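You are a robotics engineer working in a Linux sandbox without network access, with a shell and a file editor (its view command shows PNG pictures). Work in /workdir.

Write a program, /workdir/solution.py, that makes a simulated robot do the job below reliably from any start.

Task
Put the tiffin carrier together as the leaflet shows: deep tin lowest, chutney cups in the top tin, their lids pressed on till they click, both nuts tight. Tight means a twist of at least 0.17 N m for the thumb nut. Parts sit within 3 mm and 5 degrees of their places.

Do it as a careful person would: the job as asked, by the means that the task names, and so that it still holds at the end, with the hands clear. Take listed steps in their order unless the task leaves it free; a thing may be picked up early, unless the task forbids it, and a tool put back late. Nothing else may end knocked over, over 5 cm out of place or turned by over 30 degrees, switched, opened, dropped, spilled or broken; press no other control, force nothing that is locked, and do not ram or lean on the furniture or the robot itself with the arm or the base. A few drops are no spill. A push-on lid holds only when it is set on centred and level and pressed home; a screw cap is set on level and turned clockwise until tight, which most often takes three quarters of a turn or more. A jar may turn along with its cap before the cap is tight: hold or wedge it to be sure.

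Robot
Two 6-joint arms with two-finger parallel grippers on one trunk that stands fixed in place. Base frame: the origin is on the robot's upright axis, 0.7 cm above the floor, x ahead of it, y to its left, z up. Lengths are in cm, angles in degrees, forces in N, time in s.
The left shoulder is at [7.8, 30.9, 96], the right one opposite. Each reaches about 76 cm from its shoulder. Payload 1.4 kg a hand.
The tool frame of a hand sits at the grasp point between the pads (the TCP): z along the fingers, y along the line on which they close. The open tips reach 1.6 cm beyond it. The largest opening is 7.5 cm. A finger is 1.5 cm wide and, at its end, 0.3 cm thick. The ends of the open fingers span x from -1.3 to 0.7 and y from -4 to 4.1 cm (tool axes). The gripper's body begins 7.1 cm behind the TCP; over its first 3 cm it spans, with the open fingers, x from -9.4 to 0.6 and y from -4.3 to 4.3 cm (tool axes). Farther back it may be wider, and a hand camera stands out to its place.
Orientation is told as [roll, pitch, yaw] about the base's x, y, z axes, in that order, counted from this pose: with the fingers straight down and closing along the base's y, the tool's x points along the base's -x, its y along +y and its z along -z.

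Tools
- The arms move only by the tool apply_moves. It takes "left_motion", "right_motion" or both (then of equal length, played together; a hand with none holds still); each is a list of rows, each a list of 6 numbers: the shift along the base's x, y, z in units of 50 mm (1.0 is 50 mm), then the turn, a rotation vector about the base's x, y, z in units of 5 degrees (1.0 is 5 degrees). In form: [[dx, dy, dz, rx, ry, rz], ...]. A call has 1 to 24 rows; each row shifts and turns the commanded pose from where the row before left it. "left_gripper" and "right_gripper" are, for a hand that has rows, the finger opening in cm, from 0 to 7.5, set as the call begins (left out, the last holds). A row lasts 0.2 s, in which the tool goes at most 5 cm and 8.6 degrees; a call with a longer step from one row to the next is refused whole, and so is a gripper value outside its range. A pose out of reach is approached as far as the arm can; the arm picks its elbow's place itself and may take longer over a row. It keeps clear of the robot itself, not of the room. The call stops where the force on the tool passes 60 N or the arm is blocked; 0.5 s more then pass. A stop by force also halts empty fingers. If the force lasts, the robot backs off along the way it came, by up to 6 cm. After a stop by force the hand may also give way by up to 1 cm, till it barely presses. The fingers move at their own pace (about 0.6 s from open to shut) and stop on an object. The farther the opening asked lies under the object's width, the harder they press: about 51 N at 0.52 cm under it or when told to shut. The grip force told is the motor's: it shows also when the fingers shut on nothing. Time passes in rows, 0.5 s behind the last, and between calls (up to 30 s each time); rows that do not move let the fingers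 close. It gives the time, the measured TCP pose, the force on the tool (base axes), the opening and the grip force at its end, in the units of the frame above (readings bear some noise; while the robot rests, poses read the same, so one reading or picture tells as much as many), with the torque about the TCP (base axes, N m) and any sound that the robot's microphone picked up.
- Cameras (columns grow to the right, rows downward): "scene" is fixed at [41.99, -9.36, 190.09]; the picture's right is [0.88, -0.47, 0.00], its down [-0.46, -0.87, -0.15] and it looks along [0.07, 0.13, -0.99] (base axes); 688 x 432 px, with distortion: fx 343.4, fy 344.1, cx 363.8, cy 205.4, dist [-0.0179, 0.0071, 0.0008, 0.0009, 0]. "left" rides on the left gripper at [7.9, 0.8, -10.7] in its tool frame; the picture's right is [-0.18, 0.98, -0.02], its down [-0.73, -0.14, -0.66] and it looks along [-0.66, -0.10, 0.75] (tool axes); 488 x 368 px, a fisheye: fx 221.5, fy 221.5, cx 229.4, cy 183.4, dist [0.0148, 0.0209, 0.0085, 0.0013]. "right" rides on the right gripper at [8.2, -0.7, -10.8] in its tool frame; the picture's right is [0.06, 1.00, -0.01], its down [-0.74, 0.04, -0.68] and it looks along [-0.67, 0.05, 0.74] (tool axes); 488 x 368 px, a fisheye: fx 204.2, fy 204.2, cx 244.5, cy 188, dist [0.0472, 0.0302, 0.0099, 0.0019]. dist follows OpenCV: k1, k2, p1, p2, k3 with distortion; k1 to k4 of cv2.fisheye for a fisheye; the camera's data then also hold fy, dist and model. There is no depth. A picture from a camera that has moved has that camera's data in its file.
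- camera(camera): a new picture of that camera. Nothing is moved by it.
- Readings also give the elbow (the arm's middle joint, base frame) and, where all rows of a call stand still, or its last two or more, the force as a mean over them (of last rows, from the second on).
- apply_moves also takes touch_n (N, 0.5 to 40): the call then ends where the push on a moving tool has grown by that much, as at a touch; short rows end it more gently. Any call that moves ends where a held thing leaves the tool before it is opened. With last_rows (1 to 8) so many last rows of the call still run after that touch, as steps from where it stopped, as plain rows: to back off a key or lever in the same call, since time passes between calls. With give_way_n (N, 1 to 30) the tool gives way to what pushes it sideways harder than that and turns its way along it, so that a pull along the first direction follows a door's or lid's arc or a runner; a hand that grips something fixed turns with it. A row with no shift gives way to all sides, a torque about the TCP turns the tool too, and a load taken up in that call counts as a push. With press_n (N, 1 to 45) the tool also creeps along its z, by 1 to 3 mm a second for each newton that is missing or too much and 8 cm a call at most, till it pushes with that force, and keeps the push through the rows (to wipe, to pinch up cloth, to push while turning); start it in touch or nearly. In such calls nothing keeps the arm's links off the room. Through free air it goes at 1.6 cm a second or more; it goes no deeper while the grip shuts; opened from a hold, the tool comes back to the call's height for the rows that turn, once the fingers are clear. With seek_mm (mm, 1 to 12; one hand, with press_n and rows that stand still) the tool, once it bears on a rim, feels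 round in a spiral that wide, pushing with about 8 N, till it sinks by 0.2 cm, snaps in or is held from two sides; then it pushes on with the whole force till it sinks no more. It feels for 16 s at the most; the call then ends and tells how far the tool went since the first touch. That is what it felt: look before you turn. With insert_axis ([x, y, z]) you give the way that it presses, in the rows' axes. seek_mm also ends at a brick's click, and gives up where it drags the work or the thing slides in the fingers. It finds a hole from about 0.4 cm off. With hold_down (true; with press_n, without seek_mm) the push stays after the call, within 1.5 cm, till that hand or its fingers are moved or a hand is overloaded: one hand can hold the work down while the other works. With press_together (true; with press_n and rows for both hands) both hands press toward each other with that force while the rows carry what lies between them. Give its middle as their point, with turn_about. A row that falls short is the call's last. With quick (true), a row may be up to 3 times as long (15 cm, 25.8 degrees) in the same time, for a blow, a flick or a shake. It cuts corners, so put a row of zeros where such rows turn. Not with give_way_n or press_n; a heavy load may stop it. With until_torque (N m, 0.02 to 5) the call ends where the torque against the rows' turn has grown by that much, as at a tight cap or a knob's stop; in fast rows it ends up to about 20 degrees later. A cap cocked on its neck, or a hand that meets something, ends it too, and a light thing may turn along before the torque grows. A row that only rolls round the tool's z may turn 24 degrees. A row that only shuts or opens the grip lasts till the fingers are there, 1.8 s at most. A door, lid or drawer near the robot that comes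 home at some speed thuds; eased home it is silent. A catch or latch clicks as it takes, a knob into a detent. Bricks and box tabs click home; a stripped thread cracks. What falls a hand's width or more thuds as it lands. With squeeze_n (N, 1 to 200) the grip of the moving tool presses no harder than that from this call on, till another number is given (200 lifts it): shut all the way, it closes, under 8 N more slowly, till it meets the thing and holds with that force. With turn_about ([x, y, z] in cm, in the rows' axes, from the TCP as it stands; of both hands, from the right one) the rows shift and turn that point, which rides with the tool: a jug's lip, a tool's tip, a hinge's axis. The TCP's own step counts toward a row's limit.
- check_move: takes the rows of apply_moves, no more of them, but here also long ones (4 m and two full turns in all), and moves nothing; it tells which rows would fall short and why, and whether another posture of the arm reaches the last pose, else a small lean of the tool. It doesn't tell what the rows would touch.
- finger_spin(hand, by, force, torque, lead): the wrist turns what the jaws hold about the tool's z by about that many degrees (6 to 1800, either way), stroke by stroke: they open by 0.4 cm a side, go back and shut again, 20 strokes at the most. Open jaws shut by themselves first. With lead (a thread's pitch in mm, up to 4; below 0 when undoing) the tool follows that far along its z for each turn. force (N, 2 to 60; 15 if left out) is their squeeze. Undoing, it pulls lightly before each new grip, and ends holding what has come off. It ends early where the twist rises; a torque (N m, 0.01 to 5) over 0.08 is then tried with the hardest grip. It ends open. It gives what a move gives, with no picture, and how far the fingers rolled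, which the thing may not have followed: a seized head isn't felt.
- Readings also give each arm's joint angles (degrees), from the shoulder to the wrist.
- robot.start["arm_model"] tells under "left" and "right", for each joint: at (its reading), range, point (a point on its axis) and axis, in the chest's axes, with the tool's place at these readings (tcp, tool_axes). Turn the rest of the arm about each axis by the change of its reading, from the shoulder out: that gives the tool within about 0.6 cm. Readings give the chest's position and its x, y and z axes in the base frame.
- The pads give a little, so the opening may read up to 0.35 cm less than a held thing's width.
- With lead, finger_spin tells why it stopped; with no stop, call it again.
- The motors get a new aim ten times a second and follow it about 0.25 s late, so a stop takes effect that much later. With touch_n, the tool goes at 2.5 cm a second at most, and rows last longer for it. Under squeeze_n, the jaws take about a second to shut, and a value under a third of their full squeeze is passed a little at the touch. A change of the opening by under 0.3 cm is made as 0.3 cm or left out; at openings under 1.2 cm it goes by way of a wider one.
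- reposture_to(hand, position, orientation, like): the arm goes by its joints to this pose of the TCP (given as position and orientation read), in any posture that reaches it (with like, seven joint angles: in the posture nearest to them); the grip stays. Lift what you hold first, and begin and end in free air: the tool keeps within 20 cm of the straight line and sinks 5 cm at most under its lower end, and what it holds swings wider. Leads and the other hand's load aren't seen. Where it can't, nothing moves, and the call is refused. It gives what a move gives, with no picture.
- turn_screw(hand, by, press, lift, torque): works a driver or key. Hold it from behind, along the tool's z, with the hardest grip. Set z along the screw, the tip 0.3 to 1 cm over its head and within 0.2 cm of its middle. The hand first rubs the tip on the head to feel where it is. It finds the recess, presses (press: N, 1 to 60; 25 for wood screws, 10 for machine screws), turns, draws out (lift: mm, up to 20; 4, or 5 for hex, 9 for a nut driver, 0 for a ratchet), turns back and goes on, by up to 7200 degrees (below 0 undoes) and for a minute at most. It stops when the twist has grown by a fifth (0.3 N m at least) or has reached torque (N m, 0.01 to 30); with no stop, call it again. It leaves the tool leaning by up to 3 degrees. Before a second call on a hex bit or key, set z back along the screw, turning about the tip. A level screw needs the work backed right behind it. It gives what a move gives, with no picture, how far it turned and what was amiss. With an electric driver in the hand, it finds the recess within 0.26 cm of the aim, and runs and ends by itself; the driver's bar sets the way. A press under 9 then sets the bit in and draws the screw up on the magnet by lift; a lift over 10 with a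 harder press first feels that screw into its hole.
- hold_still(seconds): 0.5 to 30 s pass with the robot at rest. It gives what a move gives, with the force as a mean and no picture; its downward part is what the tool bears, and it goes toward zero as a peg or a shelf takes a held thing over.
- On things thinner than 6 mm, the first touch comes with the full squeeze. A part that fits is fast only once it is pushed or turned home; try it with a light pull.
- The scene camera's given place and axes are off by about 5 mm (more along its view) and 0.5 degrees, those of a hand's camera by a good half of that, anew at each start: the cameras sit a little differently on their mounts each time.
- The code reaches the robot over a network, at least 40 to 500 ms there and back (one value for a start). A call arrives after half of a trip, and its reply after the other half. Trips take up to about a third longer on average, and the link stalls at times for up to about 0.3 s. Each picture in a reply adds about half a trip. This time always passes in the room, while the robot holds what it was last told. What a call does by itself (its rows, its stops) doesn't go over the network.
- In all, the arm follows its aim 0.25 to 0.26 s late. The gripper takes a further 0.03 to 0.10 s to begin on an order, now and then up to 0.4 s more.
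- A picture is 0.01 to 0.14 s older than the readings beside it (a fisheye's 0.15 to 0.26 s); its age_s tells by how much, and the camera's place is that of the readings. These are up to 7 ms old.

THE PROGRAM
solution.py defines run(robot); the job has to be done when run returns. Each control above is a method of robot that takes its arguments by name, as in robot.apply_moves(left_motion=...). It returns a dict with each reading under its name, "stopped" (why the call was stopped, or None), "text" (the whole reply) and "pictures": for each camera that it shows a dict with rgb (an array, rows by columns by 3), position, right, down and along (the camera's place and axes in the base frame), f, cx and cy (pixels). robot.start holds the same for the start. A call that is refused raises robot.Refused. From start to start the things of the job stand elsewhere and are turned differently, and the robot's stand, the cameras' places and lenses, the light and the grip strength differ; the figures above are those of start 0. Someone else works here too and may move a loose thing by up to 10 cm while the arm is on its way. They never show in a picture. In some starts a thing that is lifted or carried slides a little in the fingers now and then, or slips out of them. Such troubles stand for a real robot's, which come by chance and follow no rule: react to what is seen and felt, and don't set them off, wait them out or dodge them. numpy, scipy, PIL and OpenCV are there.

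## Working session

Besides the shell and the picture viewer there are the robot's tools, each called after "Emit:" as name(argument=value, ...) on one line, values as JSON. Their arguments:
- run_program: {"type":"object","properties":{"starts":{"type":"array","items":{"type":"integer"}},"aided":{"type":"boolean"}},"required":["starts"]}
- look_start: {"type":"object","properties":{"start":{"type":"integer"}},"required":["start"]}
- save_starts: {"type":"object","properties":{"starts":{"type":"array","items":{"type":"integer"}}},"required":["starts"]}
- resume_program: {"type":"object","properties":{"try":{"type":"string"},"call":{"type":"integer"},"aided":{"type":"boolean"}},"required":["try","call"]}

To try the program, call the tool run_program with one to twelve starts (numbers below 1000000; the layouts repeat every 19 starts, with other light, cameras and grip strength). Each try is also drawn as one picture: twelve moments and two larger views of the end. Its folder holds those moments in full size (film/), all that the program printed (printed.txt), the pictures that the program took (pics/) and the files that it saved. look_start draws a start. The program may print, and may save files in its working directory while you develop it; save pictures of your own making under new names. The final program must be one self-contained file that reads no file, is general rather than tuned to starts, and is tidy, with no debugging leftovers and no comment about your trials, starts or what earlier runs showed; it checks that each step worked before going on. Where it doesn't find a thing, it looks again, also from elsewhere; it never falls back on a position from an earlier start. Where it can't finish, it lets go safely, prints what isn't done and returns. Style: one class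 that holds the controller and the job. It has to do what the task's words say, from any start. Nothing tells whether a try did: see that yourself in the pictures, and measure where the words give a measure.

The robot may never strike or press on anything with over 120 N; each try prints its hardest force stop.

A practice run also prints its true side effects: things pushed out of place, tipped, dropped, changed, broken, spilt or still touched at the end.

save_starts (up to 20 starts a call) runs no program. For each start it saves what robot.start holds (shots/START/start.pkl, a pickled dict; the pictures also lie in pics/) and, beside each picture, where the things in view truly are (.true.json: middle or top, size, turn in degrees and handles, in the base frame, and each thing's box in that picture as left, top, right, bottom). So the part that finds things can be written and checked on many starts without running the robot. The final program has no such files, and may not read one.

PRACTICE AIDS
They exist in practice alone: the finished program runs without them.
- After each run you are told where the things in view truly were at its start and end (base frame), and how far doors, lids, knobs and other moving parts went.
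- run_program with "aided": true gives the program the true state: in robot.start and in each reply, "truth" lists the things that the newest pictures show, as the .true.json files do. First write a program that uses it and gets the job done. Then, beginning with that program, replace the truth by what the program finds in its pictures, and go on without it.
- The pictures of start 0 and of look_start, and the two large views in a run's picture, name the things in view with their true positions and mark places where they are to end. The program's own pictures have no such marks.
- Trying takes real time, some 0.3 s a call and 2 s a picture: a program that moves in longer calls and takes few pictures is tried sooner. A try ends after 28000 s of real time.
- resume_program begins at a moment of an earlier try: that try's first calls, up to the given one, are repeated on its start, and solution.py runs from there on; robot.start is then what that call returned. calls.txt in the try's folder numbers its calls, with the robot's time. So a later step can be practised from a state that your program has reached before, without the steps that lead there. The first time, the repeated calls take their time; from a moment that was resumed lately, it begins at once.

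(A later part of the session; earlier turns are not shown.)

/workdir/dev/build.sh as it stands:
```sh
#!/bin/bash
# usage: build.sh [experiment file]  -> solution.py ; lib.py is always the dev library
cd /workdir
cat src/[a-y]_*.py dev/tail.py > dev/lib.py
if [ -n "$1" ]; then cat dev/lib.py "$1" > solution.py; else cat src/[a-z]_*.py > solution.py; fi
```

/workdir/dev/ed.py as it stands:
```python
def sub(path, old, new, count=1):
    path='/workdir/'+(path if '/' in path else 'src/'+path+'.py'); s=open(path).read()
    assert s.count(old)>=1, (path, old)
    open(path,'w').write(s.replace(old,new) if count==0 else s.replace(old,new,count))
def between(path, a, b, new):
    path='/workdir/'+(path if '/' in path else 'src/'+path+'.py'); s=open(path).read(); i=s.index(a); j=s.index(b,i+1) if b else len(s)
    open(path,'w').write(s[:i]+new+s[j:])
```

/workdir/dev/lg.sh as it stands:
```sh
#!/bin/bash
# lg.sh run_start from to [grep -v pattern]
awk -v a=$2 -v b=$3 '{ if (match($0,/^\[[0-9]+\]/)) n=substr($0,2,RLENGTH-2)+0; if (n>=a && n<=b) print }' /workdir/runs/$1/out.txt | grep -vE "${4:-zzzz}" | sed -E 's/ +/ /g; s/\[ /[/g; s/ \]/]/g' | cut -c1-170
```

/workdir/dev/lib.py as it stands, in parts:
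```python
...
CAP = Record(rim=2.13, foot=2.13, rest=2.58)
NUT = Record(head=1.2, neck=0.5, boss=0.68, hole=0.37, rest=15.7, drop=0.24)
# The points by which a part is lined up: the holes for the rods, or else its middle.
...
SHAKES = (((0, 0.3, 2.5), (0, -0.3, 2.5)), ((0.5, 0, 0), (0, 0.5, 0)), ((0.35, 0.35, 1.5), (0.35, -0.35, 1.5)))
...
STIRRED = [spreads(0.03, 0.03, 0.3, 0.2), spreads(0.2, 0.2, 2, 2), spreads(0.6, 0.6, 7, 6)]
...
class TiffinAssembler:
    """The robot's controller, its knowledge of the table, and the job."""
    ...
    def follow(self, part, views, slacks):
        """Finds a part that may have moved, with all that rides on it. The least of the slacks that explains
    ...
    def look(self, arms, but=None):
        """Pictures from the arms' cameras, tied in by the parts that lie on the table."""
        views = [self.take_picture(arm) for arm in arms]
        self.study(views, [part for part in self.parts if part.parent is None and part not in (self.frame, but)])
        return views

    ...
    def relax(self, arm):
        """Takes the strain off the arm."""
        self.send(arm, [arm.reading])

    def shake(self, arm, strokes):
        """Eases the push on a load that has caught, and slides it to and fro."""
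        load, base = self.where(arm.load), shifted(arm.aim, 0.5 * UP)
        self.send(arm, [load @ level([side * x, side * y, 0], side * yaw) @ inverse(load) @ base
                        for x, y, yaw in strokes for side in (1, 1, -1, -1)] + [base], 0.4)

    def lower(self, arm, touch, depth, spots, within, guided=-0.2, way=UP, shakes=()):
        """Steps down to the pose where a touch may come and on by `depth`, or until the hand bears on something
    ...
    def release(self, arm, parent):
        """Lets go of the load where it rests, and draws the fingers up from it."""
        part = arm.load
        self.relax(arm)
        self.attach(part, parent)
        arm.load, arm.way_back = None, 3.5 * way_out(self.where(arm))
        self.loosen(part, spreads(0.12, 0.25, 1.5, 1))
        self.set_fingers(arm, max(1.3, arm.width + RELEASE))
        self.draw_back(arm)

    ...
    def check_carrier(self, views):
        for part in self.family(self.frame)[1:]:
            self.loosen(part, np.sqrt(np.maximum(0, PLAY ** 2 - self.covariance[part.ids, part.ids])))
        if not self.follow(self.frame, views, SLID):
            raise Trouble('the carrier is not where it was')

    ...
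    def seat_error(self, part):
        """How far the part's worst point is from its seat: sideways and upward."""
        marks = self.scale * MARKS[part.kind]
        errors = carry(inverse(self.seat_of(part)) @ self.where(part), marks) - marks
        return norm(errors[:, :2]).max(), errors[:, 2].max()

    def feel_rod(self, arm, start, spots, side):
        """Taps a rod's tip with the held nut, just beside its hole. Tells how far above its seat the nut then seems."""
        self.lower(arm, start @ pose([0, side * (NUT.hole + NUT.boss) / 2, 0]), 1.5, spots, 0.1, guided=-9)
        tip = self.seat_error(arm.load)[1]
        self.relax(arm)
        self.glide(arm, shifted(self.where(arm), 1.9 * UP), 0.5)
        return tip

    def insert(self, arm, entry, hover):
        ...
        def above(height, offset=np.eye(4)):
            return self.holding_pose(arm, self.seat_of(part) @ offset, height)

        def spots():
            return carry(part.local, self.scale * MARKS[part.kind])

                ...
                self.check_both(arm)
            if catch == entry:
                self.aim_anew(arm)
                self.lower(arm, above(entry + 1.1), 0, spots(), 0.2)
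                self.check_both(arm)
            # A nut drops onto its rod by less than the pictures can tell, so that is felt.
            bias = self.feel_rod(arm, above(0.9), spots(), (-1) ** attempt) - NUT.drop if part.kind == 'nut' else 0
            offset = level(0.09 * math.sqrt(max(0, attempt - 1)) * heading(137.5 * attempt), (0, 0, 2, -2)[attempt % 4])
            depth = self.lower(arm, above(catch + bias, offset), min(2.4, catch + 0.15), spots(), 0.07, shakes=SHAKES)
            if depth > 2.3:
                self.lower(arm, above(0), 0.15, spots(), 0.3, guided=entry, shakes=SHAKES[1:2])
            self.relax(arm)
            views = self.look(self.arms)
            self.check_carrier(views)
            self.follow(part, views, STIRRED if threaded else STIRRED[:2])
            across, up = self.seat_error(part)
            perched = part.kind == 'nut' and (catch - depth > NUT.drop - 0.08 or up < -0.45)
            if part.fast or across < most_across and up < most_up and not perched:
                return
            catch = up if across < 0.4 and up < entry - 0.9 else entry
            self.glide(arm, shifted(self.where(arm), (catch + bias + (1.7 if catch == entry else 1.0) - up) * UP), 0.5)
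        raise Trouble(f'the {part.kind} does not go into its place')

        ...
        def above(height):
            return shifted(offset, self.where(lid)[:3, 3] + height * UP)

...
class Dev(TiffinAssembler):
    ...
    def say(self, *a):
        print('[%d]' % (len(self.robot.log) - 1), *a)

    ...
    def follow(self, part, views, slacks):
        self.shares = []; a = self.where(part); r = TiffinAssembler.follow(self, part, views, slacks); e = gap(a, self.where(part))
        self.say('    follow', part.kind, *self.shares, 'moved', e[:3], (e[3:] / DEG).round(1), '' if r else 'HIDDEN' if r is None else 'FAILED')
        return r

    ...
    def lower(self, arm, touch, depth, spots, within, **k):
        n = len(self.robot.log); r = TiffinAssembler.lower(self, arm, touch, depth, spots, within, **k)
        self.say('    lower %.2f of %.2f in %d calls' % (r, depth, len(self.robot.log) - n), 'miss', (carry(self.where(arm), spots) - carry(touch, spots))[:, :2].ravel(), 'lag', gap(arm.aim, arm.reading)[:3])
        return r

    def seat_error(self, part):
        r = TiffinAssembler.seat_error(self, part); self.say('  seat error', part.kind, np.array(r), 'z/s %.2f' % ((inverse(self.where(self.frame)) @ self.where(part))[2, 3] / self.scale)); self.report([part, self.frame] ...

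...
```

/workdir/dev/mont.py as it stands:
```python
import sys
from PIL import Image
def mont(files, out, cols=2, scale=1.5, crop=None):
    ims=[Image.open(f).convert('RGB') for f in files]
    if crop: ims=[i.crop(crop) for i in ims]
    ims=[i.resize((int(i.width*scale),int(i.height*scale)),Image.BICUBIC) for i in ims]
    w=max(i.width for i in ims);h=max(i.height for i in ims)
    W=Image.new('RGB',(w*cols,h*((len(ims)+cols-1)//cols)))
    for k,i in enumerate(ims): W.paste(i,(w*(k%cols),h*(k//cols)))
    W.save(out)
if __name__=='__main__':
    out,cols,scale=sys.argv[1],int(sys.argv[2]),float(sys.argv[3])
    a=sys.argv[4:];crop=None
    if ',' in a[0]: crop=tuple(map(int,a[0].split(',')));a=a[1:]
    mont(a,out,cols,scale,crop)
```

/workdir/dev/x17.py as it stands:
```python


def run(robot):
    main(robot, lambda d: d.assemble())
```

```bash
cd /workdir/dev; cat > e.py <<'EOF'
from ed import *
sub('h_handle',"""        tip = self.seat_error(arm.load)[1]
        self.relax(arm)
""","""        self.relax(arm)
        tip = self.seat_error(arm.load)[1]
""")
sub('h_handle',"""            depth = self.lower(arm, above(catch + bias, offset), min(2.4, catch + 0.15), spots(), 0.07, shakes=SHAKES)
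            if depth > 2.3:
""","""            if self.lower(arm, above(catch + bias, offset), min(2.4, catch + 0.15), spots(), 0.07, shakes=SHAKES) > 2.3:
""")
sub('h_handle',"""            self.relax(arm)
            views = self.look(self.arms)
            self.check_carrier(views)
            self.follow(part, views, STIRRED if""","""            self.relax(arm)
            perched = part.kind == 'nut' and self.seat_error(part)[1] - bias > NUT.drop - 0.08
            views = self.look(self.arms)
            self.check_carrier(views)
            self.follow(part, views, STIRRED if""")
sub('h_handle',"""            perched = part.kind == 'nut' and (catch - depth > NUT.drop - 0.08 or up < -0.45)
""","")
sub('b_shapes',"drop=0.24","drop=0.3")
sub('dev/tail.py',"    def shake(self","""    def feel_rod(self, *a):
        r = TiffinAssembler.feel_rod(self, *a); self.say('  TIP %.2f' % r); return r

    def shake(self""")
EOF
python3 e.py; cd ..; bash dev/build.sh dev/x17.py; cp dev/lib.py dev/libs/lib033.py; python3 -c "import solution"; free -m | head -2; df -h /workdir | tail -1
```

```text
               total        used        free      shared  buff/cache   available
Mem:            3987         455        3389          13         421        3532
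/dev/vda        252G  9.9G   72G  13% /
```

Emit:
run_program(starts=[95,100,101,103,104,105,106,108,110,111,112], aided=true)

```text
start 95: the program ran to its end; ended at 3294 s after 2316 calls; force stops 0; side effects: none; picture: runs/033_start95/film.png
truly, at the start (base frame, cm): tiffin frame middle [59.6, -3.3, 81.5], turned -103.0 degrees; deep tiffin tin middle [52.1, 32.5, 76.9], turned -72.0 degrees; shallow tiffin tin middle [53.7, 17.7, 76.1], turned -2.0 degrees; top tiffin tin middle [69.4, 14.0, 76.7], turned -49.0 degrees; tiffin lid middle [71.3, 32.0, 75.4], turned 124.0 degrees; tiffin handle middle [66.0, -29.2, 76.6], turned 89.0 degrees; chutney cup middle [48.9, -29.3, 75.7], turned 32.0 degrees; chutney cup middle [41.0, -32.8, 74.9], turned 67.0 degrees; chutney cup middle [48.3, -3.1, 74.9], turned -180.0 degrees; cup lid middle [50.8, -18.9, 74.6], turned 63.0 degrees; cup lid middle [55.4, -27.7, 74.6], turned -107.0 degrees; cup lid middle [50.3, -35.1, 74.6], turned 90.0 degrees; thumb nut middle [42.4, -10.8, 74.0], turned -60.0 degrees; thumb nut middle [54.2, -43.8, 74.0], turned -149.0 degrees
truly, at the end (base frame, cm): tiffin frame middle [54.9, 11.0, 81.5], turned -80.0 degrees; deep tiffin tin middle [54.9, 11.1, 77.2], turned -79.0 degrees; shallow tiffin tin middle [54.9, 11.0, 81.6], turned -79.0 degrees; top tiffin tin middle [54.9, 11.0, 85.7], turned -79.0 degrees; tiffin lid middle [54.9, 11.1, 88.9], turned 100.0 degrees; tiffin handle middle [54.9, 10.9, 91.0], turned 101.0 degrees; thumb nut middle [56.2, 4.1, 89.4], turned -146.0 degrees; thumb nut middle [53.6, 18.0, 89.6], turned -78.0 degrees
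truly, parts that move: brown carton back wall turns from 90 (shut) to 0 (open) degrees: 178 at the start, 178 to 178 on the way, 178 at the end; brown carton back top flap turns from 90 (shut) to 0 (open) degrees: 0 at the start, 0 to 0 on the way, 0 at the end
 0.1
[2314] CHECKPOINT 18
[2314] STEP 19 empty_hands [] t=3289
[2316] CHECKPOINT 19
The tiffin carrier is put together.
[2316] real 7300 s, cpu 639 s

start 100: the program ran to its end; ended at 3104 s after 2064 calls; force stops 0; side effects: none; picture: runs/033_start100/film.png
truly, at the start (base frame, cm): tiffin frame middle [50.9, -5.3, 80.8], turned -85.0 degrees; deep tiffin tin middle [45.5, 28.9, 76.6], turned 175.0 degrees; shallow tiffin tin middle [42.5, 15.6, 75.8], turned 143.0 degrees; top tiffin tin middle [60.2, 13.9, 76.3], turned -49.0 degrees; tiffin lid middle [62.5, 29.1, 75.1], turned 5.0 degrees; tiffin handle middle [57.9, -26.9, 76.3], turned -77.0 degrees; chutney cup middle [32.2, -32.8, 74.6], turned -106.0 degrees; chutney cup middle [57.4, -38.1, 75.4], turned 67.0 degrees; chutney cup middle [52.3, -32.0, 75.4], turned -172.0 degrees; cup lid middle [38.7, -2.9, 73.5], turned 145.0 degrees; cup lid middle [44.5, -26.3, 74.3], turned -177.0 degrees; cup lid middle [46.0, -19.3, 74.3], turned -164.0 degrees; thumb nut middle [37.1, -26.9, 74.6], turned 99.0 degrees; thumb nut middle [38.4, -44.2, 73.8], turned -164.0 degrees; cup board middle [49.1, -26.8, 73.5], turned -94.0 degrees; tin board middle [53.1, 22.1, 73.5], turned -94.0 degrees
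truly, at the end (base frame, cm): tiffin frame middle [44.3, -5.0, 80.8], turned -103.0 degrees; deep tiffin tin middle [44.3, -4.9, 76.7], turned 77.0 degrees; shallow tiffin tin middle [44.4, -4.9, 80.9], turned 76.0 degrees; top tiffin tin middle [44.4, -4.9, 84.8], turned -103.0 degrees; tiffin lid middle [44.3, -5.0, 87.8], turned -104.0 degrees; tiffin handle middle [44.4, -5.1, 89.8], turned -103.0 degrees; thumb nut middle [42.8, -11.5, 88.3], turned 66.0 degrees; thumb nut middle [45.9, 1.5, 88.4], turned 49.0 degrees; cup board middle [49.1, -26.8, 73.5], turned -94.0 degrees
truly, parts that move: brown carton back bottom flap turns from 90 (shut) to 0 (open) degrees: 0 at the start, 0 to 0 on the way, 0 at the end; brown carton back top flap turns from 90 (shut) to 0 (open) degrees: 0 at the start, 0 to 0 on the way, 0 at the end; brown carton back wall turns from 90 (shut) to 0 (open) degrees: 178 at the start, 178 to 178 on the way, 178 at the end
 0.1
[2062] CHECKPOINT 18
[2062] STEP 19 empty_hands [] t=3099
[2064] CHECKPOINT 19
The tiffin carrier is put together.
[2064] real 6696 s, cpu 144 s

start 101: the program ran to its end; ended at 1902 s after 1281 calls; force stops 0; side effects: none; picture: runs/033_start101/film.png
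truly, at the start (base frame, cm): tiffin frame middle [57.0, 7.8, 80.9], turned -92.0 degrees; deep tiffin tin middle [45.2, 31.8, 76.6], turned -17.0 degrees; shallow tiffin tin middle [40.6, 52.4, 75.8], turned 11.0 degrees; top tiffin tin middle [61.6, 28.8, 76.3], turned -49.0 degrees; tiffin lid middle [66.2, 51.4, 75.1], turned -157.0 degrees; tiffin handle middle [63.4, -15.7, 76.3], turned 74.0 degrees; chutney cup middle [46.3, 9.1, 74.6], turned 10.0 degrees; chutney cup middle [45.4, -32.4, 74.6], turned -170.0 degrees; chutney cup middle [40.0, 11.5, 74.6], turned 175.0 degrees; cup lid middle [49.8, -6.7, 74.4], turned 42.0 degrees; cup lid middle [49.3, -14.6, 74.4], turned 43.0 degrees; cup lid middle [42.1, -8.7, 74.4], turned -129.0 degrees; thumb nut middle [55.7, -31.2, 73.8], turned 72.0 degrees; thumb nut middle [59.3, -5.7, 74.6], turned 113.0 degrees; cup board middle [54.0, -13.9, 73.5], turned -89.0 degrees; tin board middle [54.2, 37.4, 73.5], turned -94.0 degrees
truly, at the end (base frame, cm): tiffin frame middle [46.2, 10.9, 80.9], turned -76.0 degrees; deep tiffin tin middle [46.2, 10.9, 76.8], turned -76.0 degrees; shallow tiffin tin middle [46.2, 10.8, 81.0], turned -76.0 degrees; top tiffin tin middle [46.1, 11.0, 84.9], turned -76.0 degrees; tiffin lid middle [66.2, 51.4, 75.1], turned -157.0 degrees; tiffin handle middle [63.4, -15.7, 76.3], turned 74.0 degrees; chutney cup middle [43.2, 10.3, 84.6], turned 50.0 degrees; chutney cup middle [49.6, 26.7, 75.4], turned 37.0 degrees; chutney cup middle [47.0, 14.0, 84.6], turned -167.0 degrees; cup lid middle [49.8, -6.7, 74.4], turned 42.0 degrees; cup lid middle [49.3, -14.6, 74.4], turned 43.0 degrees; cup lid middle [42.1, -8.7, 74.4], turned -129.0 degrees; thumb nut middle [55.7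, -31.2, 73.8], turned 72.0 degrees; thumb nut middle [59.3, -5.7, 74.6], turned 113.0 degrees; tin board middle [54.2, 37.4, 73.5], turned -94.0 degrees
truly, parts that move: brown carton back bottom flap turns from 90 (shut) to 0 (open) degrees: 0 at the start, 0 to 0 on the way, 0 at the end
id of cup 3, tiffin lid, handle, left nut, right nut, tightening the left nut, tightening the right nut, the last check
[1281] real 2292 s, cpu 175 s

start 103: the program ran to its end; ended at 3407 s after 2474 calls; force stops 0; side effects: none; picture: runs/033_start103/film.png
truly, at the start (base frame, cm): tiffin frame middle [55.0, -2.3, 81.1], turned -114.0 degrees; deep tiffin tin middle [49.6, 17.6, 76.7], turned -176.0 degrees; shallow tiffin tin middle [48.6, 34.7, 75.8], turned 44.0 degrees; top tiffin tin middle [64.7, 16.1, 76.4], turned -54.0 degrees; tiffin lid middle [68.2, 32.2, 75.1], turned -17.0 degrees; tiffin handle middle [57.4, -27.3, 76.4], turned 96.0 degrees; chutney cup middle [42.6, -11.0, 75.4], turned 28.0 degrees; chutney cup middle [42.8, -5.5, 74.7], turned 159.0 degrees; chutney cup middle [41.6, -30.7, 75.4], turned 33.0 degrees; cup lid middle [52.6, -14.8, 74.3], turned 53.0 degrees; cup lid middle [47.3, -24.6, 74.3], turned -103.0 degrees; cup lid middle [44.2, 3.1, 73.6], turned 151.0 degrees; thumb nut middle [33.8, -16.5, 73.8], turned -163.0 degrees; thumb nut middle [35.9, -35.6, 73.8], turned 108.0 degrees; tin board middle [57.9, 25.5, 73.5], turned -99.0 degrees; cup board middle [49.0, -22.7, 73.5], turned -102.0 degrees
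truly, at the end (base frame, cm): tiffin frame middle [44.8, 3.4, 81.1], turned -92.0 degrees; deep tiffin tin middle [44.8, 3.5, 76.9], turned 88.0 degrees; shallow tiffin tin middle [44.8, 3.5, 81.2], turned -92.0 degrees; top tiffin tin middle [44.8, 3.5, 85.2], turned -92.0 degrees; tiffin lid middle [44.8, 3.4, 88.3], turned -92.0 degrees; tiffin handle middle [44.9, 3.4, 90.4], turned 88.0 degrees; thumb nut middle [45.1, 10.3, 88.9], turned 176.0 degrees; thumb nut middle [44.5, -3.5, 88.9], turned 28.0 degrees
truly, parts that move: brown carton back bottom flap turns from 90 (shut) to 0 (open) degrees: 0 at the start, 0 to 0 on the way, 0 at the end; brown carton back wall turns from 90 (shut) to 0 (open) degrees: 178 at the start, 178 to 178 on the way, 178 at the end
 0.2
[2472] CHECKPOINT 18
[2472] STEP 19 empty_hands [] t=3402
[2474] CHECKPOINT 19
The tiffin carrier is put together.
[2474] real 7555 s, cpu 176 s

start 104: the program ran to its end; ended at 2362 s after 1959 calls; force stops 1, the hardest at 80 N; side effects: none; picture: runs/033_start104/film.png
truly, at the start (base frame, cm): tiffin frame middle [63.2, -1.7, 81.5], turned -80.0 degrees; deep tiffin tin middle [53.2, 18.5, 77.0], turned -40.0 degrees; shallow tiffin tin middle [53.5, 38.4, 76.1], turned -100.0 degrees; top tiffin tin middle [70.6, 15.2, 76.7], turned -54.0 degrees; tiffin lid middle [74.5, 34.5, 75.4], turned -93.0 degrees; tiffin handle middle [65.1, -25.2, 76.6], turned 84.0 degrees; chutney cup middle [53.1, -17.1, 75.6], turned -41.0 degrees; chutney cup middle [49.1, -42.1, 74.8], turned -20.0 degrees; chutney cup middle [48.8, -7.5, 74.8], turned 118.0 degrees; cup lid middle [40.5, -21.7, 73.7], turned -46.0 degrees; cup lid middle [53.7, -25.9,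 74.5], turned -172.0 degrees; cup lid middle [60.2, -42.6, 73.7], turned -34.0 degrees; thumb nut middle [46.7, 4.5, 73.9], turned -125.0 degrees; thumb nut middle [45.2, -28.2, 74.7], turned 94.0 degrees
truly, at the end (base frame, cm): tiffin frame middle [48.1, -14.4, 80.1], turned -8.0 degrees; deep tiffin tin middle [49.0, -10.1, 79.7], turned -8.0 degrees; shallow tiffin tin middle [48.0, -14.5, 80.2], turned -8.0 degrees; top tiffin tin middle [47.2, -18.8, 80.4], turned -7.0 degrees; tiffin lid middle [45.5, -24.7, 80.0], turned -38.0 degrees; tiffin handle middle [44.7, -27.2, 76.3], turned 141.0 degrees; chutney cup middle [49.4, -24.4, 77.9], turned 42.0 degrees; chutney cup middle [43.9, -18.2, 79.7], turned 165.0 degrees; cup lid middle [43.6, -19.6, 79.6], turned -13.0 degrees; cup lid middle [48.4, -23.3, 78.0], turned 49.0 degrees; thumb nut middle [40.4, -21.9, 77.0], turned 158.0 degrees; thumb nut middle [45.4, -28.5, 74.8], turned 93.0 degrees
truly, parts that move: brown carton back bottom flap turns from 90 (shut) to 0 (open) degrees: 0 at the start, 0 to 0 on the way, 0 at the end

[1959] CHECKPOINT 15
Not done: left nut, right nut, tightening the left nut, tightening the right nut, the last check
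[1959] real 5290 s, cpu 2423 s

start 105: the program ran to its end; ended at 2592 s after 2206 calls; force stops 0; side effects: none; picture: runs/033_start105/film.png
truly, at the start (base frame, cm): tiffin frame middle [55.7, -0.4, 81.6], turned -103.0 degrees; deep tiffin tin middle [44.7, 32.2, 77.4], turned -3.0 degrees; shallow tiffin tin middle [42.6, 18.3, 76.5], turned 150.0 degrees; top tiffin tin middle [60.2, 18.3, 77.1], turned -45.0 degrees; tiffin lid middle [60.1, 34.5, 75.9], turned 144.0 degrees; tiffin handle middle [62.8, -26.8, 77.1], turned 88.0 degrees; chutney cup middle [44.0, -34.9, 76.2], turned -105.0 degrees; chutney cup middle [41.6, 4.8, 75.4], turned 60.0 degrees; chutney cup middle [37.8, -30.8, 75.4], turned 80.0 degrees; cup lid middle [53.0, -14.8, 75.1], turned -52.0 degrees; cup lid middle [51.0, -26.6, 75.1], turned 67.0 degrees; cup lid middle [41.3, -7.3, 74.3], turned -71.0 degrees; thumb nut middle [56.8, -39.1, 74.6], turned 124.0 degrees; thumb nut middle [64.4, -7.7, 74.6], turned 17.0 degrees; cup board middle [53.5, -24.0, 74.3], turned -87.0 degrees; tin board middle [52.8, 25.7, 74.3], turned -90.0 degrees
truly, at the end (base frame, cm): tiffin frame middle [44.7, -3.8, 81.6], turned -107.0 degrees; deep tiffin tin middle [44.7, -3.8, 77.5], turned -107.0 degrees; shallow tiffin tin middle [44.7, -3.8, 81.7], turned 73.0 degrees; top tiffin tin middle [44.7, -3.8, 85.6], turned -107.0 degrees; tiffin lid middle [44.7, -3.8, 88.6], turned 72.0 degrees; tiffin handle middle [44.8, -3.9, 90.6], turned 73.0 degrees; thumb nut middle [46.7, 2.5, 89.2], turned -179.0 degrees; thumb nut middle [42.7, -10.2, 89.1], turned -163.0 degrees
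 0.1
[2204] CHECKPOINT 18
[2204] STEP 19 empty_hands [] t=2587
[2206] CHECKPOINT 19
The tiffin carrier is put together.
[2206] real 5581 s, cpu 138 s

start 106: the program ran to its end; ended at 1197 s after 1055 calls; force stops 0; side effects: none; picture: runs/033_start106/film.png
truly, at the start (base frame, cm): tiffin frame middle [55.4, -2.3, 81.6], turned -117.0 degrees; deep tiffin tin middle [53.9, 32.3, 77.1], turned -3.0 degrees; shallow tiffin tin middle [70.0, 30.8, 76.3], turned 26.0 degrees; top tiffin tin middle [68.4, 14.7, 76.8], turned -54.0 degrees; tiffin lid middle [52.2, 18.7, 75.6], turned -178.0 degrees; tiffin handle middle [63.0, -21.4, 76.8], turned 74.0 degrees; chutney cup middle [43.3, 2.8, 75.0], turned -55.0 degrees; chutney cup middle [45.1, -4.6, 75.0], turned -69.0 degrees; chutney cup middle [38.3, -26.9, 75.5], turned -66.0 degrees; cup lid middle [51.1, -14.9, 74.7], turned 102.0 degrees; cup lid middle [49.6, -23.8, 74.7], turned -101.0 degrees; cup lid middle [43.9, -40.4, 73.9], turned -152.0 degrees; thumb nut middle [44.0, -22.8, 75.0], turned 15.0 degrees; thumb nut middle [54.2, -40.8, 74.1], turned -103.0 degrees; cup board middle [53.6, -24.2, 73.9], turned -99.0 degrees
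truly, at the end (base frame, cm): tiffin frame middle [48.6, -3.0, 81.6], turned -94.0 degrees; deep tiffin tin middle [48.5, -3.0, 77.3], turned -94.0 degrees; shallow tiffin tin middle [48.6, -2.9, 81.7], turned 86.0 degrees; top tiffin tin middle [48.6, -3.0, 85.8], turned -94.0 degrees; tiffin lid middle [52.1, 18.7, 75.6], turned -178.0 degrees; tiffin handle middle [63.0, -21.4, 76.8], turned 74.0 degrees; chutney cup middle [45.5, -2.7, 85.5], turned -106.0 degrees; chutney cup middle [50.5, -0.3, 85.5], turned -50.0 degrees; chutney cup middle [50.0, -5.9, 85.5], turned -69.0 degrees; cup lid middle [51.9, -17.9, 74.7], turned 101.0 degrees; cup lid middle [49.6, -23.8, 74.7], turned -101.0 degrees; cup lid middle [46.2, -5.5, 86.1], turned -155.0 degrees; thumb nut middle [44.1, -22.8, 75.0], turned 15.0 degrees; thumb nut middle [54.2, -40.8, 74.1], turned -103.0 degrees
id of cup 3, tiffin lid, handle, left nut, right nut, tightening the left nut, tightening the right nut, the last check
[1055] real 1285 s, cpu 144 s

start 108: the program ran to its end; ended at 3796 s after 3025 calls; force stops 0; side effects: none; picture: runs/033_start108/film.png
truly, at the start (base frame, cm): tiffin frame middle [50.9, 2.0, 81.1], turned -92.0 degrees; deep tiffin tin middle [49.5, 23.1, 76.8], turned -158.0 degrees; shallow tiffin tin middle [51.6, 35.8, 76.0], turned 17.0 degrees; top tiffin tin middle [63.8, 18.1, 76.6], turned -57.0 degrees; tiffin lid middle [66.8, 32.4, 75.3], turned -57.0 degrees; tiffin handle middle [57.5, -26.0, 76.6], turned 75.0 degrees; chutney cup middle [37.4, -27.4, 75.7], turned 13.0 degrees; chutney cup middle [42.2, -15.5, 75.7], turned -97.0 degrees; chutney cup middle [40.7, -4.0, 74.8], turned 127.0 degrees; cup lid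 middle [50.9, -15.3, 74.6], turned 121.0 degrees; cup lid middle [46.7, -19.9, 74.6], turned 155.0 degrees; cup lid middle [37.4, -37.6, 73.8], turned 3.0 degrees; thumb nut middle [43.5, 9.5, 74.0], turned -65.0 degrees; thumb nut middle [35.8, -15.7, 74.9], turned -151.0 degrees; cup board middle [47.4, -22.3, 73.8], turned -102.0 degrees; tin board middle [58.2, 26.8, 73.7], turned -102.0 degrees
truly, at the end (base frame, cm): tiffin frame middle [43.4, -1.9, 81.1], turned -102.0 degrees; deep tiffin tin middle [43.4, -1.8, 77.1], turned 78.0 degrees; shallow tiffin tin middle [43.4, -1.8, 81.3], turned -101.0 degrees; top tiffin tin middle [43.4, -1.9, 85.3], turned -102.0 degrees; tiffin lid middle [43.4, -2.0, 88.4], turned -102.0 degrees; tiffin handle middle [48.8, -25.1, 75.0], turned 75.0 degrees; thumb nut middle [42.0, -8.5, 88.5], turned -147.0 degrees; thumb nut middle [44.7, 4.7, 88.8], turned -129.0 degrees
truly, parts that move: brown carton back wall turns from 90 (shut) to 0 (open) degrees: 178 at the start, 178 to 178 on the way, 178 at the end; brown carton back bottom flap turns from 90 (shut) to 0 (open) degrees: 0 at the start, 0 to 0 on the way, 0 at the end
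tback: the handle does not sit right
[3023] STEP 19 empty_hands [] t=3791
[3025] CHECKPOINT 19
Not done: the last check
[3025] real 7111 s, cpu 257 s

start 110: the program ran to its end; ended at 2681 s after 2068 calls; force stops 0; side effects: none; picture: runs/033_start110/film.png
truly, at the start (base frame, cm): tiffin frame middle [50.8, -9.0, 81.8], turned -90.0 degrees; deep tiffin tin middle [45.5, 10.5, 77.5], turned -17.0 degrees; shallow tiffin tin middle [54.5, 31.9, 76.5], turned -2.0 degrees; top tiffin tin middle [62.3, 6.5, 77.2], turned -58.0 degrees; tiffin lid middle [71.4, 26.5, 75.7], turned -96.0 degrees; tiffin handle middle [54.5, -35.7, 77.2], turned 78.0 degrees; chutney cup middle [32.3, -22.6, 76.0], turned 151.0 degrees; chutney cup middle [41.2, -10.7, 75.5], turned -129.0 degrees; chutney cup middle [35.6, -33.0, 76.3], turned -77.0 degrees; cup lid middle [27.8, -45.7, 74.4], turned 5.0 degrees; cup lid middle [45.4, -30.2, 75.2], turned 145.0 degrees; cup lid middle [39.3, -41.9, 75.2], turned -175.0 degrees; thumb nut middle [50.6, -29.4, 75.4], turned 60.0 degrees; thumb nut middle [51.3, -22.7, 75.4], turned 64.0 degrees; cup board middle [45.3, -32.4, 74.4], turned -103.0 degrees; tin board middle [56.8, 15.3, 74.4], turned -103.0 degrees
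truly, at the end (base frame, cm): tiffin frame middle [43.2, -6.0, 81.8], turned -103.0 degrees; deep tiffin tin middle [43.2, -6.0, 77.7], turned -103.0 degrees; shallow tiffin tin middle [43.2, -6.0, 81.9], turned -103.0 degrees; top tiffin tin middle [43.3, -6.0, 85.9], turned -103.0 degrees; tiffin lid middle [43.3, -6.0, 89.0], turned -103.0 degrees; tiffin handle middle [43.3, -6.0, 91.0], turned 77.0 degrees; thumb nut middle [41.7, -12.7, 89.5], turned -168.0 degrees; thumb nut middle [44.7, 0.6, 89.6], turned 8.0 degrees; cup board middle [45.4, -32.4, 74.4], turned -103.0 degrees
truly, parts that move: brown carton back bottom flap turns from 90 (shut) to 0 (open) degrees: 0 at the start, 0 to 0 on the way, 0 at the end; brown carton back wall turns from 90 (shut) to 0 (open) degrees: 178 at the start, 178 to 178 on the way, 178 at the end
 0.1
[2066] CHECKPOINT 18
[2066] STEP 19 empty_hands [] t=2676
[2068] CHECKPOINT 19
The tiffin carrier is put together.
[2068] real 5335 s, cpu 152 s

start 111: the program ran to its end; ended at 2967 s after 2221 calls; force stops 0; side effects: none; picture: runs/033_start111/film.png
truly, at the start (base frame, cm): tiffin frame middle [52.1, 15.7, 81.1], turned -86.0 degrees; deep tiffin tin middle [42.9, 33.0, 76.7], turned -147.0 degrees; shallow tiffin tin middle [41.0, 56.4, 75.8], turned -31.0 degrees; top tiffin tin middle [58.1, 35.9, 76.4], turned -40.0 degrees; tiffin lid middle [60.2, 59.9, 74.9], turned -170.0 degrees; tiffin handle middle [61.6, -5.4, 76.3], turned 106.0 degrees; chutney cup middle [49.6, -15.2, 75.4], turned 4.0 degrees; chutney cup middle [54.7, -25.6, 74.6], turned 161.0 degrees; chutney cup middle [40.2, -5.0, 75.4], turned 47.0 degrees; cup lid middle [54.9, 2.9, 74.3], turned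 -158.0 degrees; cup lid middle [49.2, -6.4, 74.3], turned 147.0 degrees; cup lid middle [38.1, 10.5, 73.5], turned -148.0 degrees; thumb nut middle [46.9, -21.2, 73.8], turned -3.0 degrees; thumb nut middle [63.6, -17.8, 73.8], turned -157.0 degrees; cup board middle [53.7, -5.9, 73.5], turned -85.0 degrees; tin board middle [49.6, 42.9, 73.5], turned -85.0 degrees
truly, at the end (base frame, cm): tiffin frame middle [44.0, 13.1, 81.1], turned -78.0 degrees; deep tiffin tin middle [44.0, 13.2, 76.8], turned 102.0 degrees; shallow tiffin tin middle [44.0, 13.2, 81.2], turned -78.0 degrees; top tiffin tin middle [44.0, 13.2, 85.2], turned -78.0 degrees; tiffin lid middle [44.1, 13.1, 88.3], turned 102.0 degrees; tiffin handle middle [44.1, 13.0, 90.4], turned 102.0 degrees; thumb nut middle [42.6, 19.9, 89.0], turned 129.0 degrees; thumb nut middle [45.4, 6.3, 88.9], turned 117.0 degrees; tin board middle [49.6, 42.9, 73.5], turned -85.0 degrees
truly, parts that move: brown carton back wall turns from 90 (shut) to 0 (open) degrees: 178 at the start, 178 to 178 on the way, 178 at the end
 0.1
[2219] CHECKPOINT 18
[2219] STEP 19 empty_hands [] t=2961
[2221] CHECKPOINT 19
The tiffin carrier is put together.
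[2221] real 6488 s, cpu 151 s

start 112: the program ran to its end; ended at 4513 s after 3191 calls; force stops 0; side effects: none; picture: runs/033_start112/film.png
truly, at the start (base frame, cm): tiffin frame middle [60.0, 0.5, 82.4], turned -79.0 degrees; deep tiffin tin middle [44.5, 20.0, 78.2], turned 14.0 degrees; shallow tiffin tin middle [44.8, 35.5, 77.4], turned 178.0 degrees; top tiffin tin middle [62.9, 18.8, 78.0], turned -44.0 degrees; tiffin lid middle [60.6, 35.1, 76.7], turned 133.0 degrees; tiffin handle middle [63.3, -19.8, 77.8], turned 75.0 degrees; chutney cup middle [48.9, -15.0, 76.9], turned -99.0 degrees; chutney cup middle [39.4, -23.6, 76.2], turned -19.0 degrees; chutney cup middle [44.9, -34.7, 76.2], turned -57.0 degrees; cup lid middle [41.4, -3.7, 75.1], turned 61.0 degrees; cup lid middle [54.6, -22.3, 75.8], turned -58.0 degrees; cup lid middle [43.8, -11.4, 75.6], turned 132.0 degrees; thumb nut middle [50.9, -43.6, 75.3], turned -174.0 degrees; thumb nut middle [58.2, -12.9, 76.1], turned 9.0 degrees; cup board middle [55.7, -21.6, 75.1], turned -88.0 degrees; tin board middle [54.6, 26.7, 75.1], turned -89.0 degrees
truly, at the end (base frame, cm): tiffin frame middle [46.9, -2.0, 82.4], turned -91.0 degrees; deep tiffin tin middle [46.9, -2.0, 78.3], turned -90.0 degrees; shallow tiffin tin middle [46.9, -2.0, 82.5], turned 90.0 degrees; top tiffin tin middle [46.9, -2.0, 86.4], turned -91.0 degrees; tiffin lid middle [46.9, -2.0, 89.5], turned 89.0 degrees; tiffin handle middle [46.9, -2.0, 91.5], turned 90.0 degrees; thumb nut middle [47.1, 4.7, 90.0], turned 170.0 degrees; thumb nut middle [46.8, -8.7, 90.1], turned 8.0 degrees
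truly, parts that move: brown carton back bottom flap turns from 90 (shut) to 0 (open) degrees: 0 at the start, 0 to 0 on the way, 0 at the end; brown carton back wall turns from 90 (shut) to 0 (open) degrees: 178 at the start, 178 to 178 on the way, 178 at the end; brown carton right bottom flap turns from 90 (shut) to 0 (open) degrees: -0 at the start, -0 to -0 on the way, -0 at the end
 0.0
[3189] CHECKPOINT 18
[3189] STEP 19 empty_hands [] t=4508
[3191] CHECKPOINT 19
The tiffin carrier is put together.
[3191] real 7481 s, cpu 264 s
```

```bash
cd /workdir/dev; cat > ev.sh <<'EOF'
#!/bin/bash
for r in "$@"; do echo == $r; grep -E "STEP|Setback|!!|FIND|LUGS|DETOUR|Error|Not done" /workdir/runs/$r/out.txt | grep -v "None heard: snap" | sed -E 's/; the commanded pose is now the measured one//; s/ stopped in row.*\| .*//' | cut -c1-110 | grep -B1 -E "Setback|!!|FIND|LUGS|DETOUR|Error" | grep -v '^--' | uniq -c | sed -E 's/^ +1 //'; done
EOF
bash ev.sh 033_start101 033_start104 033_start106 033_start108
```

```text
== 033_start101
[456] STEP 6 put_cup [2] t=645
Setback: the fingers missed the cup
[670] STEP 8 put_cup [0] t=949
Setback: the cup does not go into its place
      5 Setback: no hand can take the cup to its place
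== 033_start104
[1187] STEP 14 start_nut ['left', 4.0] t=1239
[1217]  !! stopped in row 4 (right hand): the held thing left the tool stopped in row 4 (right hand): the held
Setback: stopped in row 4 (right hand): the held thing left the tool
Setback: the nut does not go into its place
[1636]  !! stopped in row 24 (right hand): the force on the tool passed its limit at 80 N (the readings are fr
Setback: stopped in row 24 (right hand): the force on the tool passed its limit at 80 N (the readings are from
      3 Setback: not found: frame, top tin, tiffin lid, deep tin, shallow tin, handle, cup lid, cup lid, cup lid, cup,
== 033_start106
[245] STEP 3 thread ['deep tin'] t=268
[274]  !! stopped in row 5 (left hand): the held thing left the tool stopped in row 5 (left hand): the held th
Setback: stopped in row 5 (left hand): the held thing left the tool
[826] STEP 9 close_cup [2] t=849
[855]  !! stopped in row 23 (right hand): the held thing left the tool stopped in row 23 (right hand): the hel
Setback: stopped in row 23 (right hand): the held thing left the tool
Setback: the cup lid is not to be seen on the carrier
      3 Setback: no hand can take the cup lid to its place
Setback: the cup lid is not to be seen on the carrier
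== 033_start108
[385] STEP 5 thread ['top tin'] t=428
[417]  !! stopped in row 4 (left hand): the held thing left the tool stopped in row 4 (left hand): the held th
Setback: stopped in row 4 (left hand): the held thing left the tool
[1181] STEP 13 thread ['handle'] t=1284
[1210]  !!
Setback: stopped in row 7 (right hand): the held thing left the tool
[1257] FIND AGAIN handle
[1304] FIND AGAIN handle
Setback: the fingers missed the handle
Setback: no hand can take the handle to its place
Setback: the handle is not to be seen on the carrier
[2688] STEP 17 tighten_nut ['right'] t=3325
Setback: the nut is not to be seen on the carrier
[2825] STEP 18 inspect [] t=3513
      6 Setback: the handle does not sit right
```

```bash
cd /workdir/dev; bash lg.sh 033_start101 670 1130 'follow frame|frame true|plan' | head -70
```

```text
[670] CHECKPOINT 07
[670] STEP 8 put_cup [0] t=949
[676] follow cup 0.34/88 0.33/82 0.35/91 0.36/91 moved [-0. -0. 0.] [-0. 0. 0.] 
[683] lower 0.02 of 0.00 in 7 calls miss [-0.01 -0.1] lag [0.07 -0.19 0.07]
[685] follow cup 0.32/103 0.34/103 0.35/104 0.34/103 moved [0. -0. 0.01] [-0. 0.1 0.] 
[690] lower 0.08 of 0.00 in 5 calls miss [-0.01 0.04] lag [0.07 -0.08 -0.04]
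[695] lower 0.12 of 0.00 in 5 calls miss [-0.01 -0.07] lag [0.11 -0.2 0.03]
[696] shut 3.58 24.1
[699] follow cup 0.44/66 0.44/68 0.47/73 0.41/78 moved [-0.06 -0.07 0.06] [-0.4 -0.2 -0.2] 
[703] follow cup 0.37/77 0.41/75 0.41/77 0.40/77 moved [0.03 -0.01 0.02] [0.1 -0.1 0.] 
[717] lower 0.01 of 1.50 in 14 calls miss [0.04 -0.04] lag [0.19 -0.01 1.31]
[722] follow cup 0.25/104 0.29/104 0.31/104 0.29/104 moved [-0.04 -0.04 0.14] [0.8 2. -0.2] 
[729] follow cup 0.49/101 0.51/94 0.51/107 0.51/106 moved [-0.04 0.14 -0.23] [-0.1 -0.1 -0.9] 
[736] lower -0.02 of 0.00 in 7 calls miss [0.05 0.09] lag [-0.04 0.05 0.22]
[738] follow cup 0.47/120 0.49/104 0.52/116 0.52/117 moved [0.01 0.04 -0.02] [0. 0.2 -0.] 
[743] lower -0.02 of 0.00 in 5 calls miss [0.04 0.11] lag [-0.12 0.05 0.19]
[748] lower 0.00 of 0.00 in 5 calls miss [-0.03 -0.07] lag [-0.1 -0.1 0.29]
[749] shut 3.5 29.7
[752] follow cup 0.56/48 0.62/48 moved [0.03 0.11 0.02] [0.7 1. 0.3] 
[758] follow cup 0.60/73 0.66/78 moved [0.13 -0.13 -0.05] [-0. 0.1 0.1] 
[767] lower -0.04 of 0.00 in 9 calls miss [0.01 -0.05] lag [-0.07 -0.08 0.19]
[770] follow cup 0.54/73 0.54/73 moved [0.01 -0.04 0.01] [0.1 -0. -0.] 
[784] lower 0.60 of 0.70 in 14 calls miss [0.48 -0.31] lag [0.35 -0.32 1.27]
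[788] follow cup 0.23/34 0.36/48 moved [0.02 -0.59 0.89] [1.7 -1. -0.1] 
[788] seat error cup [0.59 0.96] z/s 11.43
[788] cup true [47.8, 4.0, 84.8] 23.0 3 err [-0.25 -0.54 0.67] yaw -15.4 tilt 2.4
[788] frame true [45.8, 6.5, 80.9] -82.0 0 err [-0.07 0.13 -0.21] yaw 1.2 tilt 0.1
[789] lower 0.07 of 0.00 in 0 calls miss [-0.27 -0.51] lag [-0.28 0.05 -0.58]
[792] follow cup 0.25/65 0.55/51 0.66/69 moved [-0.31 0.08 -0.22] [5.1 6.3 2.1] 
[805] shake [-0.06 -0.15 0.04]
[811] shake [-0.16 0.19 0.01]
[815] shake [0.13 -0.08 0.06]
[821] lower -0.21 of 0.70 in 29 calls miss [0.22 -0.12] lag [0.16 -0.47 0.79]
[825] follow cup 0.44/19 moved [0. -0.09 -0.04] [0.3 0. -0.] HIDDEN
[825] seat error cup [0.43 0.8] z/s 11.27
[825] cup true [48.0, 4.2, 84.8] 21.0 10 err [-0.36 -0.5 0.51] yaw -12.9 tilt 0.8
[825] frame true [45.9, 6.5, 80.9] -81.0 0 err [0.04 0.17 -0.21] yaw -0.5 tilt 0.1
[826] lower 0.05 of 0.00 in 0 calls miss [-0.37 -0.23] lag [-0.27 0.06 -0.58]
[829] follow cup 0.15/61 0.53/53 0.59/68 0.57/66 moved [-0.05 -0.29 -0.54] [2.4 1.8 -0.] 
[844] shake [-0.17 -0.25 0.05]
[850] shake [-0.12 0.33 -0.02]
[855] shake [-0.17 -0.13 0.05]
[860] lower -0.37 of 0.70 in 31 calls miss [0.23 -0.18] lag [0.33 -0.3 0.83]
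[864] follow cup 0.17/33 0.21/24 moved [0. 0. 0.] [0. 0. 0.] FAILED
[864] seat error cup [0.3 0.98] z/s 11.46
[864] cup true [48.4, 5.0, 85.5] 24.0 9 err [-0.38 -1. -0.01] yaw -13.6 tilt 1.1
[864] frame true [45.9, 6.5, 80.9] -81.0 0 err [0.02 0.09 -0.22] yaw -0.3 tilt 0.1
[869] follow cup 0.27/51 0.22/62 0.40/87 0.39/85 moved [0.81 -0.75 -0.08] [-0.2 -0.9 4.1] 
[869] lower 0.31 of 0.00 in 0 calls miss [0.83 -0.58] lag [-0.2 0.1 -0.72]
[871] follow cup 0.37/93 0.36/94 0.36/91 0.37/92 moved [0.02 0.02 -0.] [0.1 -0. 0.] 
[883] shake [0.07 0.08 0.03]
[889] shake [-0.26 0.21 -0.04]
[894] shake [0.12 0.04 -0.]
[899] lower -0.11 of 0.70 in 28 calls miss [0.25 -0.03] lag [0.31 0. 0.69]
[903] follow cup 0.08/51 0.05/53 moved [0. 0. 0.] [0. 0. 0.] FAILED
[903] seat error cup [0.19 0.76] z/s 11.22
[903] cup true [47.7, 5.5, 85.3] 16.0 6 err [0.18 -1.71 -0.04] yaw -9.1 tilt 0.7
[903] frame true [45.9, 6.5, 80.9] -81.0 0 err [0.01 -0.05 -0.22] yaw -0.3 tilt 0.1
[904] lower 0.12 of 0.00 in 0 calls miss [-0.15 0.05] lag [-0.26 0.17 -0.63]
[907] follow cup 0.18/93 0.23/97 0.32/104 0.37/110 moved [0.8 -0.97 -0.07] [-0.1 0. 2.] 
[917] shake [0.24 0.62 -0.15]
[930] shake [-0.45 -0.17 -0.05]
[935] shake [0.19 0.04 0.04]
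[941] lower -0.12 of 0.70 in 34 calls miss [0.19 0.05] lag [0.36 -0.17 0.61]
[945] follow cup 0.00/53 0.18/63 moved [0. 0. 0.] [0. 0. 0.] FAILED
[945] seat error cup [0.82 0.82] z/s 11.29
[945] cup true [47.0, 6.5, 85.4] 16.0 5 err [1.02 -2.64 -0.07] yaw -7.2 tilt 0.6
[945] frame true [46.0, 7.1, 80.9] -80.0 0 err [-0.04 0.07 -0.22] yaw 0.0 tilt 0.1
[946] lower -0.03 of 0.00 in 0 calls miss [-0.09 -0.64] lag [-0.25 0.05 -0.47]
[949] follow cup 0.31/112 0.41/112 0.37/118 0.42/116 moved [-0. -0. -0.02] [0.2 0.2 -0.] 
```

```bash
cd /workdir/dev; bash ev.sh 033_start95 033_start100 033_start103 033_start105 033_start110 033_start111 033_start112
```

```text
== 033_start95
[694] STEP 9 close_cup [2] t=886
[709] FIND AGAIN cup lid
[1991] STEP 16 tighten_nut ['left'] t=2760
Setback: the fingers missed the lug
== 033_start100
== 033_start103
[2086] STEP 16 tighten_nut ['left'] t=2819
Setback: the fingers missed the lug
== 033_start105
== 033_start110
[136] STEP 3 thread ['deep tin'] t=181
[164] DETOUR 2.5 True 1s
[458] STEP 6 put_cup [2] t=533
[463] FIND AGAIN cup
[629] STEP 8 put_cup [0] t=729
[635] FIND AGAIN cup
== 033_start111
== 033_start112
[39] STEP 2 place_frame [] t=85
      4 Setback: the fingers do not get down around the cup lid
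[805] STEP 6 put_cup [2] t=1064
Setback: the cup does not sit right
[1563] STEP 13 thread ['handle'] t=2049
Setback: the carrier is not where it was
[1689] DETOUR 2.5 True 0s
Setback: the handle does not sit right
[1820] STEP 14 start_nut ['left', 4.0] t=2406
Setback: the nut has slipped in the right hand
[2225] STEP 15 start_nut ['right', inf] t=3033
Setback: the carrier is not where it was
Setback: a nut is off its rod
[2779] STEP 16 tighten_nut ['left'] t=3901
Setback: the nut is not to be seen on the carrier
```

```bash
cd /workdir/dev; R=../runs/033_start101; ls $R/ov_07[5-9]* $R/ov_08[0-3]* | xargs -n1 basename | tr '\n' ' '; python3 mont.py /tmp/m.png 3 0.55 $R/ov_0769.jpg $R/ov_0770.jpg $R/ov_0787.jpg $R/ov_0788.jpg $R/ov_0791.jpg $R/ov_0792.jpg; bash lg.sh 033_start101 1040 1281 'follow|frame true|lower|shake' | head -30
```

```text
ov_0752.jpg ov_0757.jpg ov_0758.jpg ov_0769.jpg ov_0770.jpg ov_0787.jpg ov_0788.jpg ov_0791.jpg ov_0792.jpg ov_0824.jpg ov_0825.jpg ov_0828.jpg ov_0829.jpg [1083] seat error cup [1.14 0.59] z/s 11.05
[1083] cup true [47.0, 10.3, 85.3] 17.0 1 err [1.2 -2.8 -0.21] yaw -6.7 tilt 0.6
[1083] frame true [46.2, 10.9, 80.9] -76.0 0 err [-0.15 0.13 -0.22] yaw -0.7 tilt 0.1
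Setback: the cup does not go into its place
[1144] discover cup [62.4 -15.62 75.]
[1144] plan cup 9 None 0.0s
[1144] plan cup 9 left cost 2.8 tilt 37 0.4s
[1144] plan cup 9 None 0.0s
[1144] plan cup 9 None 0.2s
[1144] plan cup 9 left cost 4.1 tilt 43 0.3s
[1144] plan cup 9 None 0.0s
[1144] plan cup 9 left cost 2.9 tilt 37 0.3s
[1144] plan cup 9 None 0.0s
[1144] plan cup 9 left cost 3.0 tilt 37 0.2s
[1144] plan cup 9 None 0.0s
[1144] plan cup 9 None 0.2s
[1144] plan cup 9 left cost 2.9 tilt 43 0.2s
[1144] plan cup 9 None 0.0s
[1144] plan cup 9 left cost 2.9 tilt 43 0.2s
[1144] plan cup 9 None 0.0s
[1144] plan cup 9 left cost 3.2 tilt 43 0.2s
[1144] plan cup 9 None 0.0s
[1144] plan cup 9 left cost 2.9 tilt 43 0.2s
[1144] plan cup 9 None 0.0s
[1144] plan cup 9 left cost 3.0 tilt 43 0.2s
[1144] plan cup 9 None 0.0s
[1144] plan cup 9 None 0.2s
[1144] plan cup 9 left cost 3.0 tilt 43 0.2s
[1144] plan cup 9 None 0.0s
[1144] plan cup 9 left cost 3.0 tilt 43 0.2s
```

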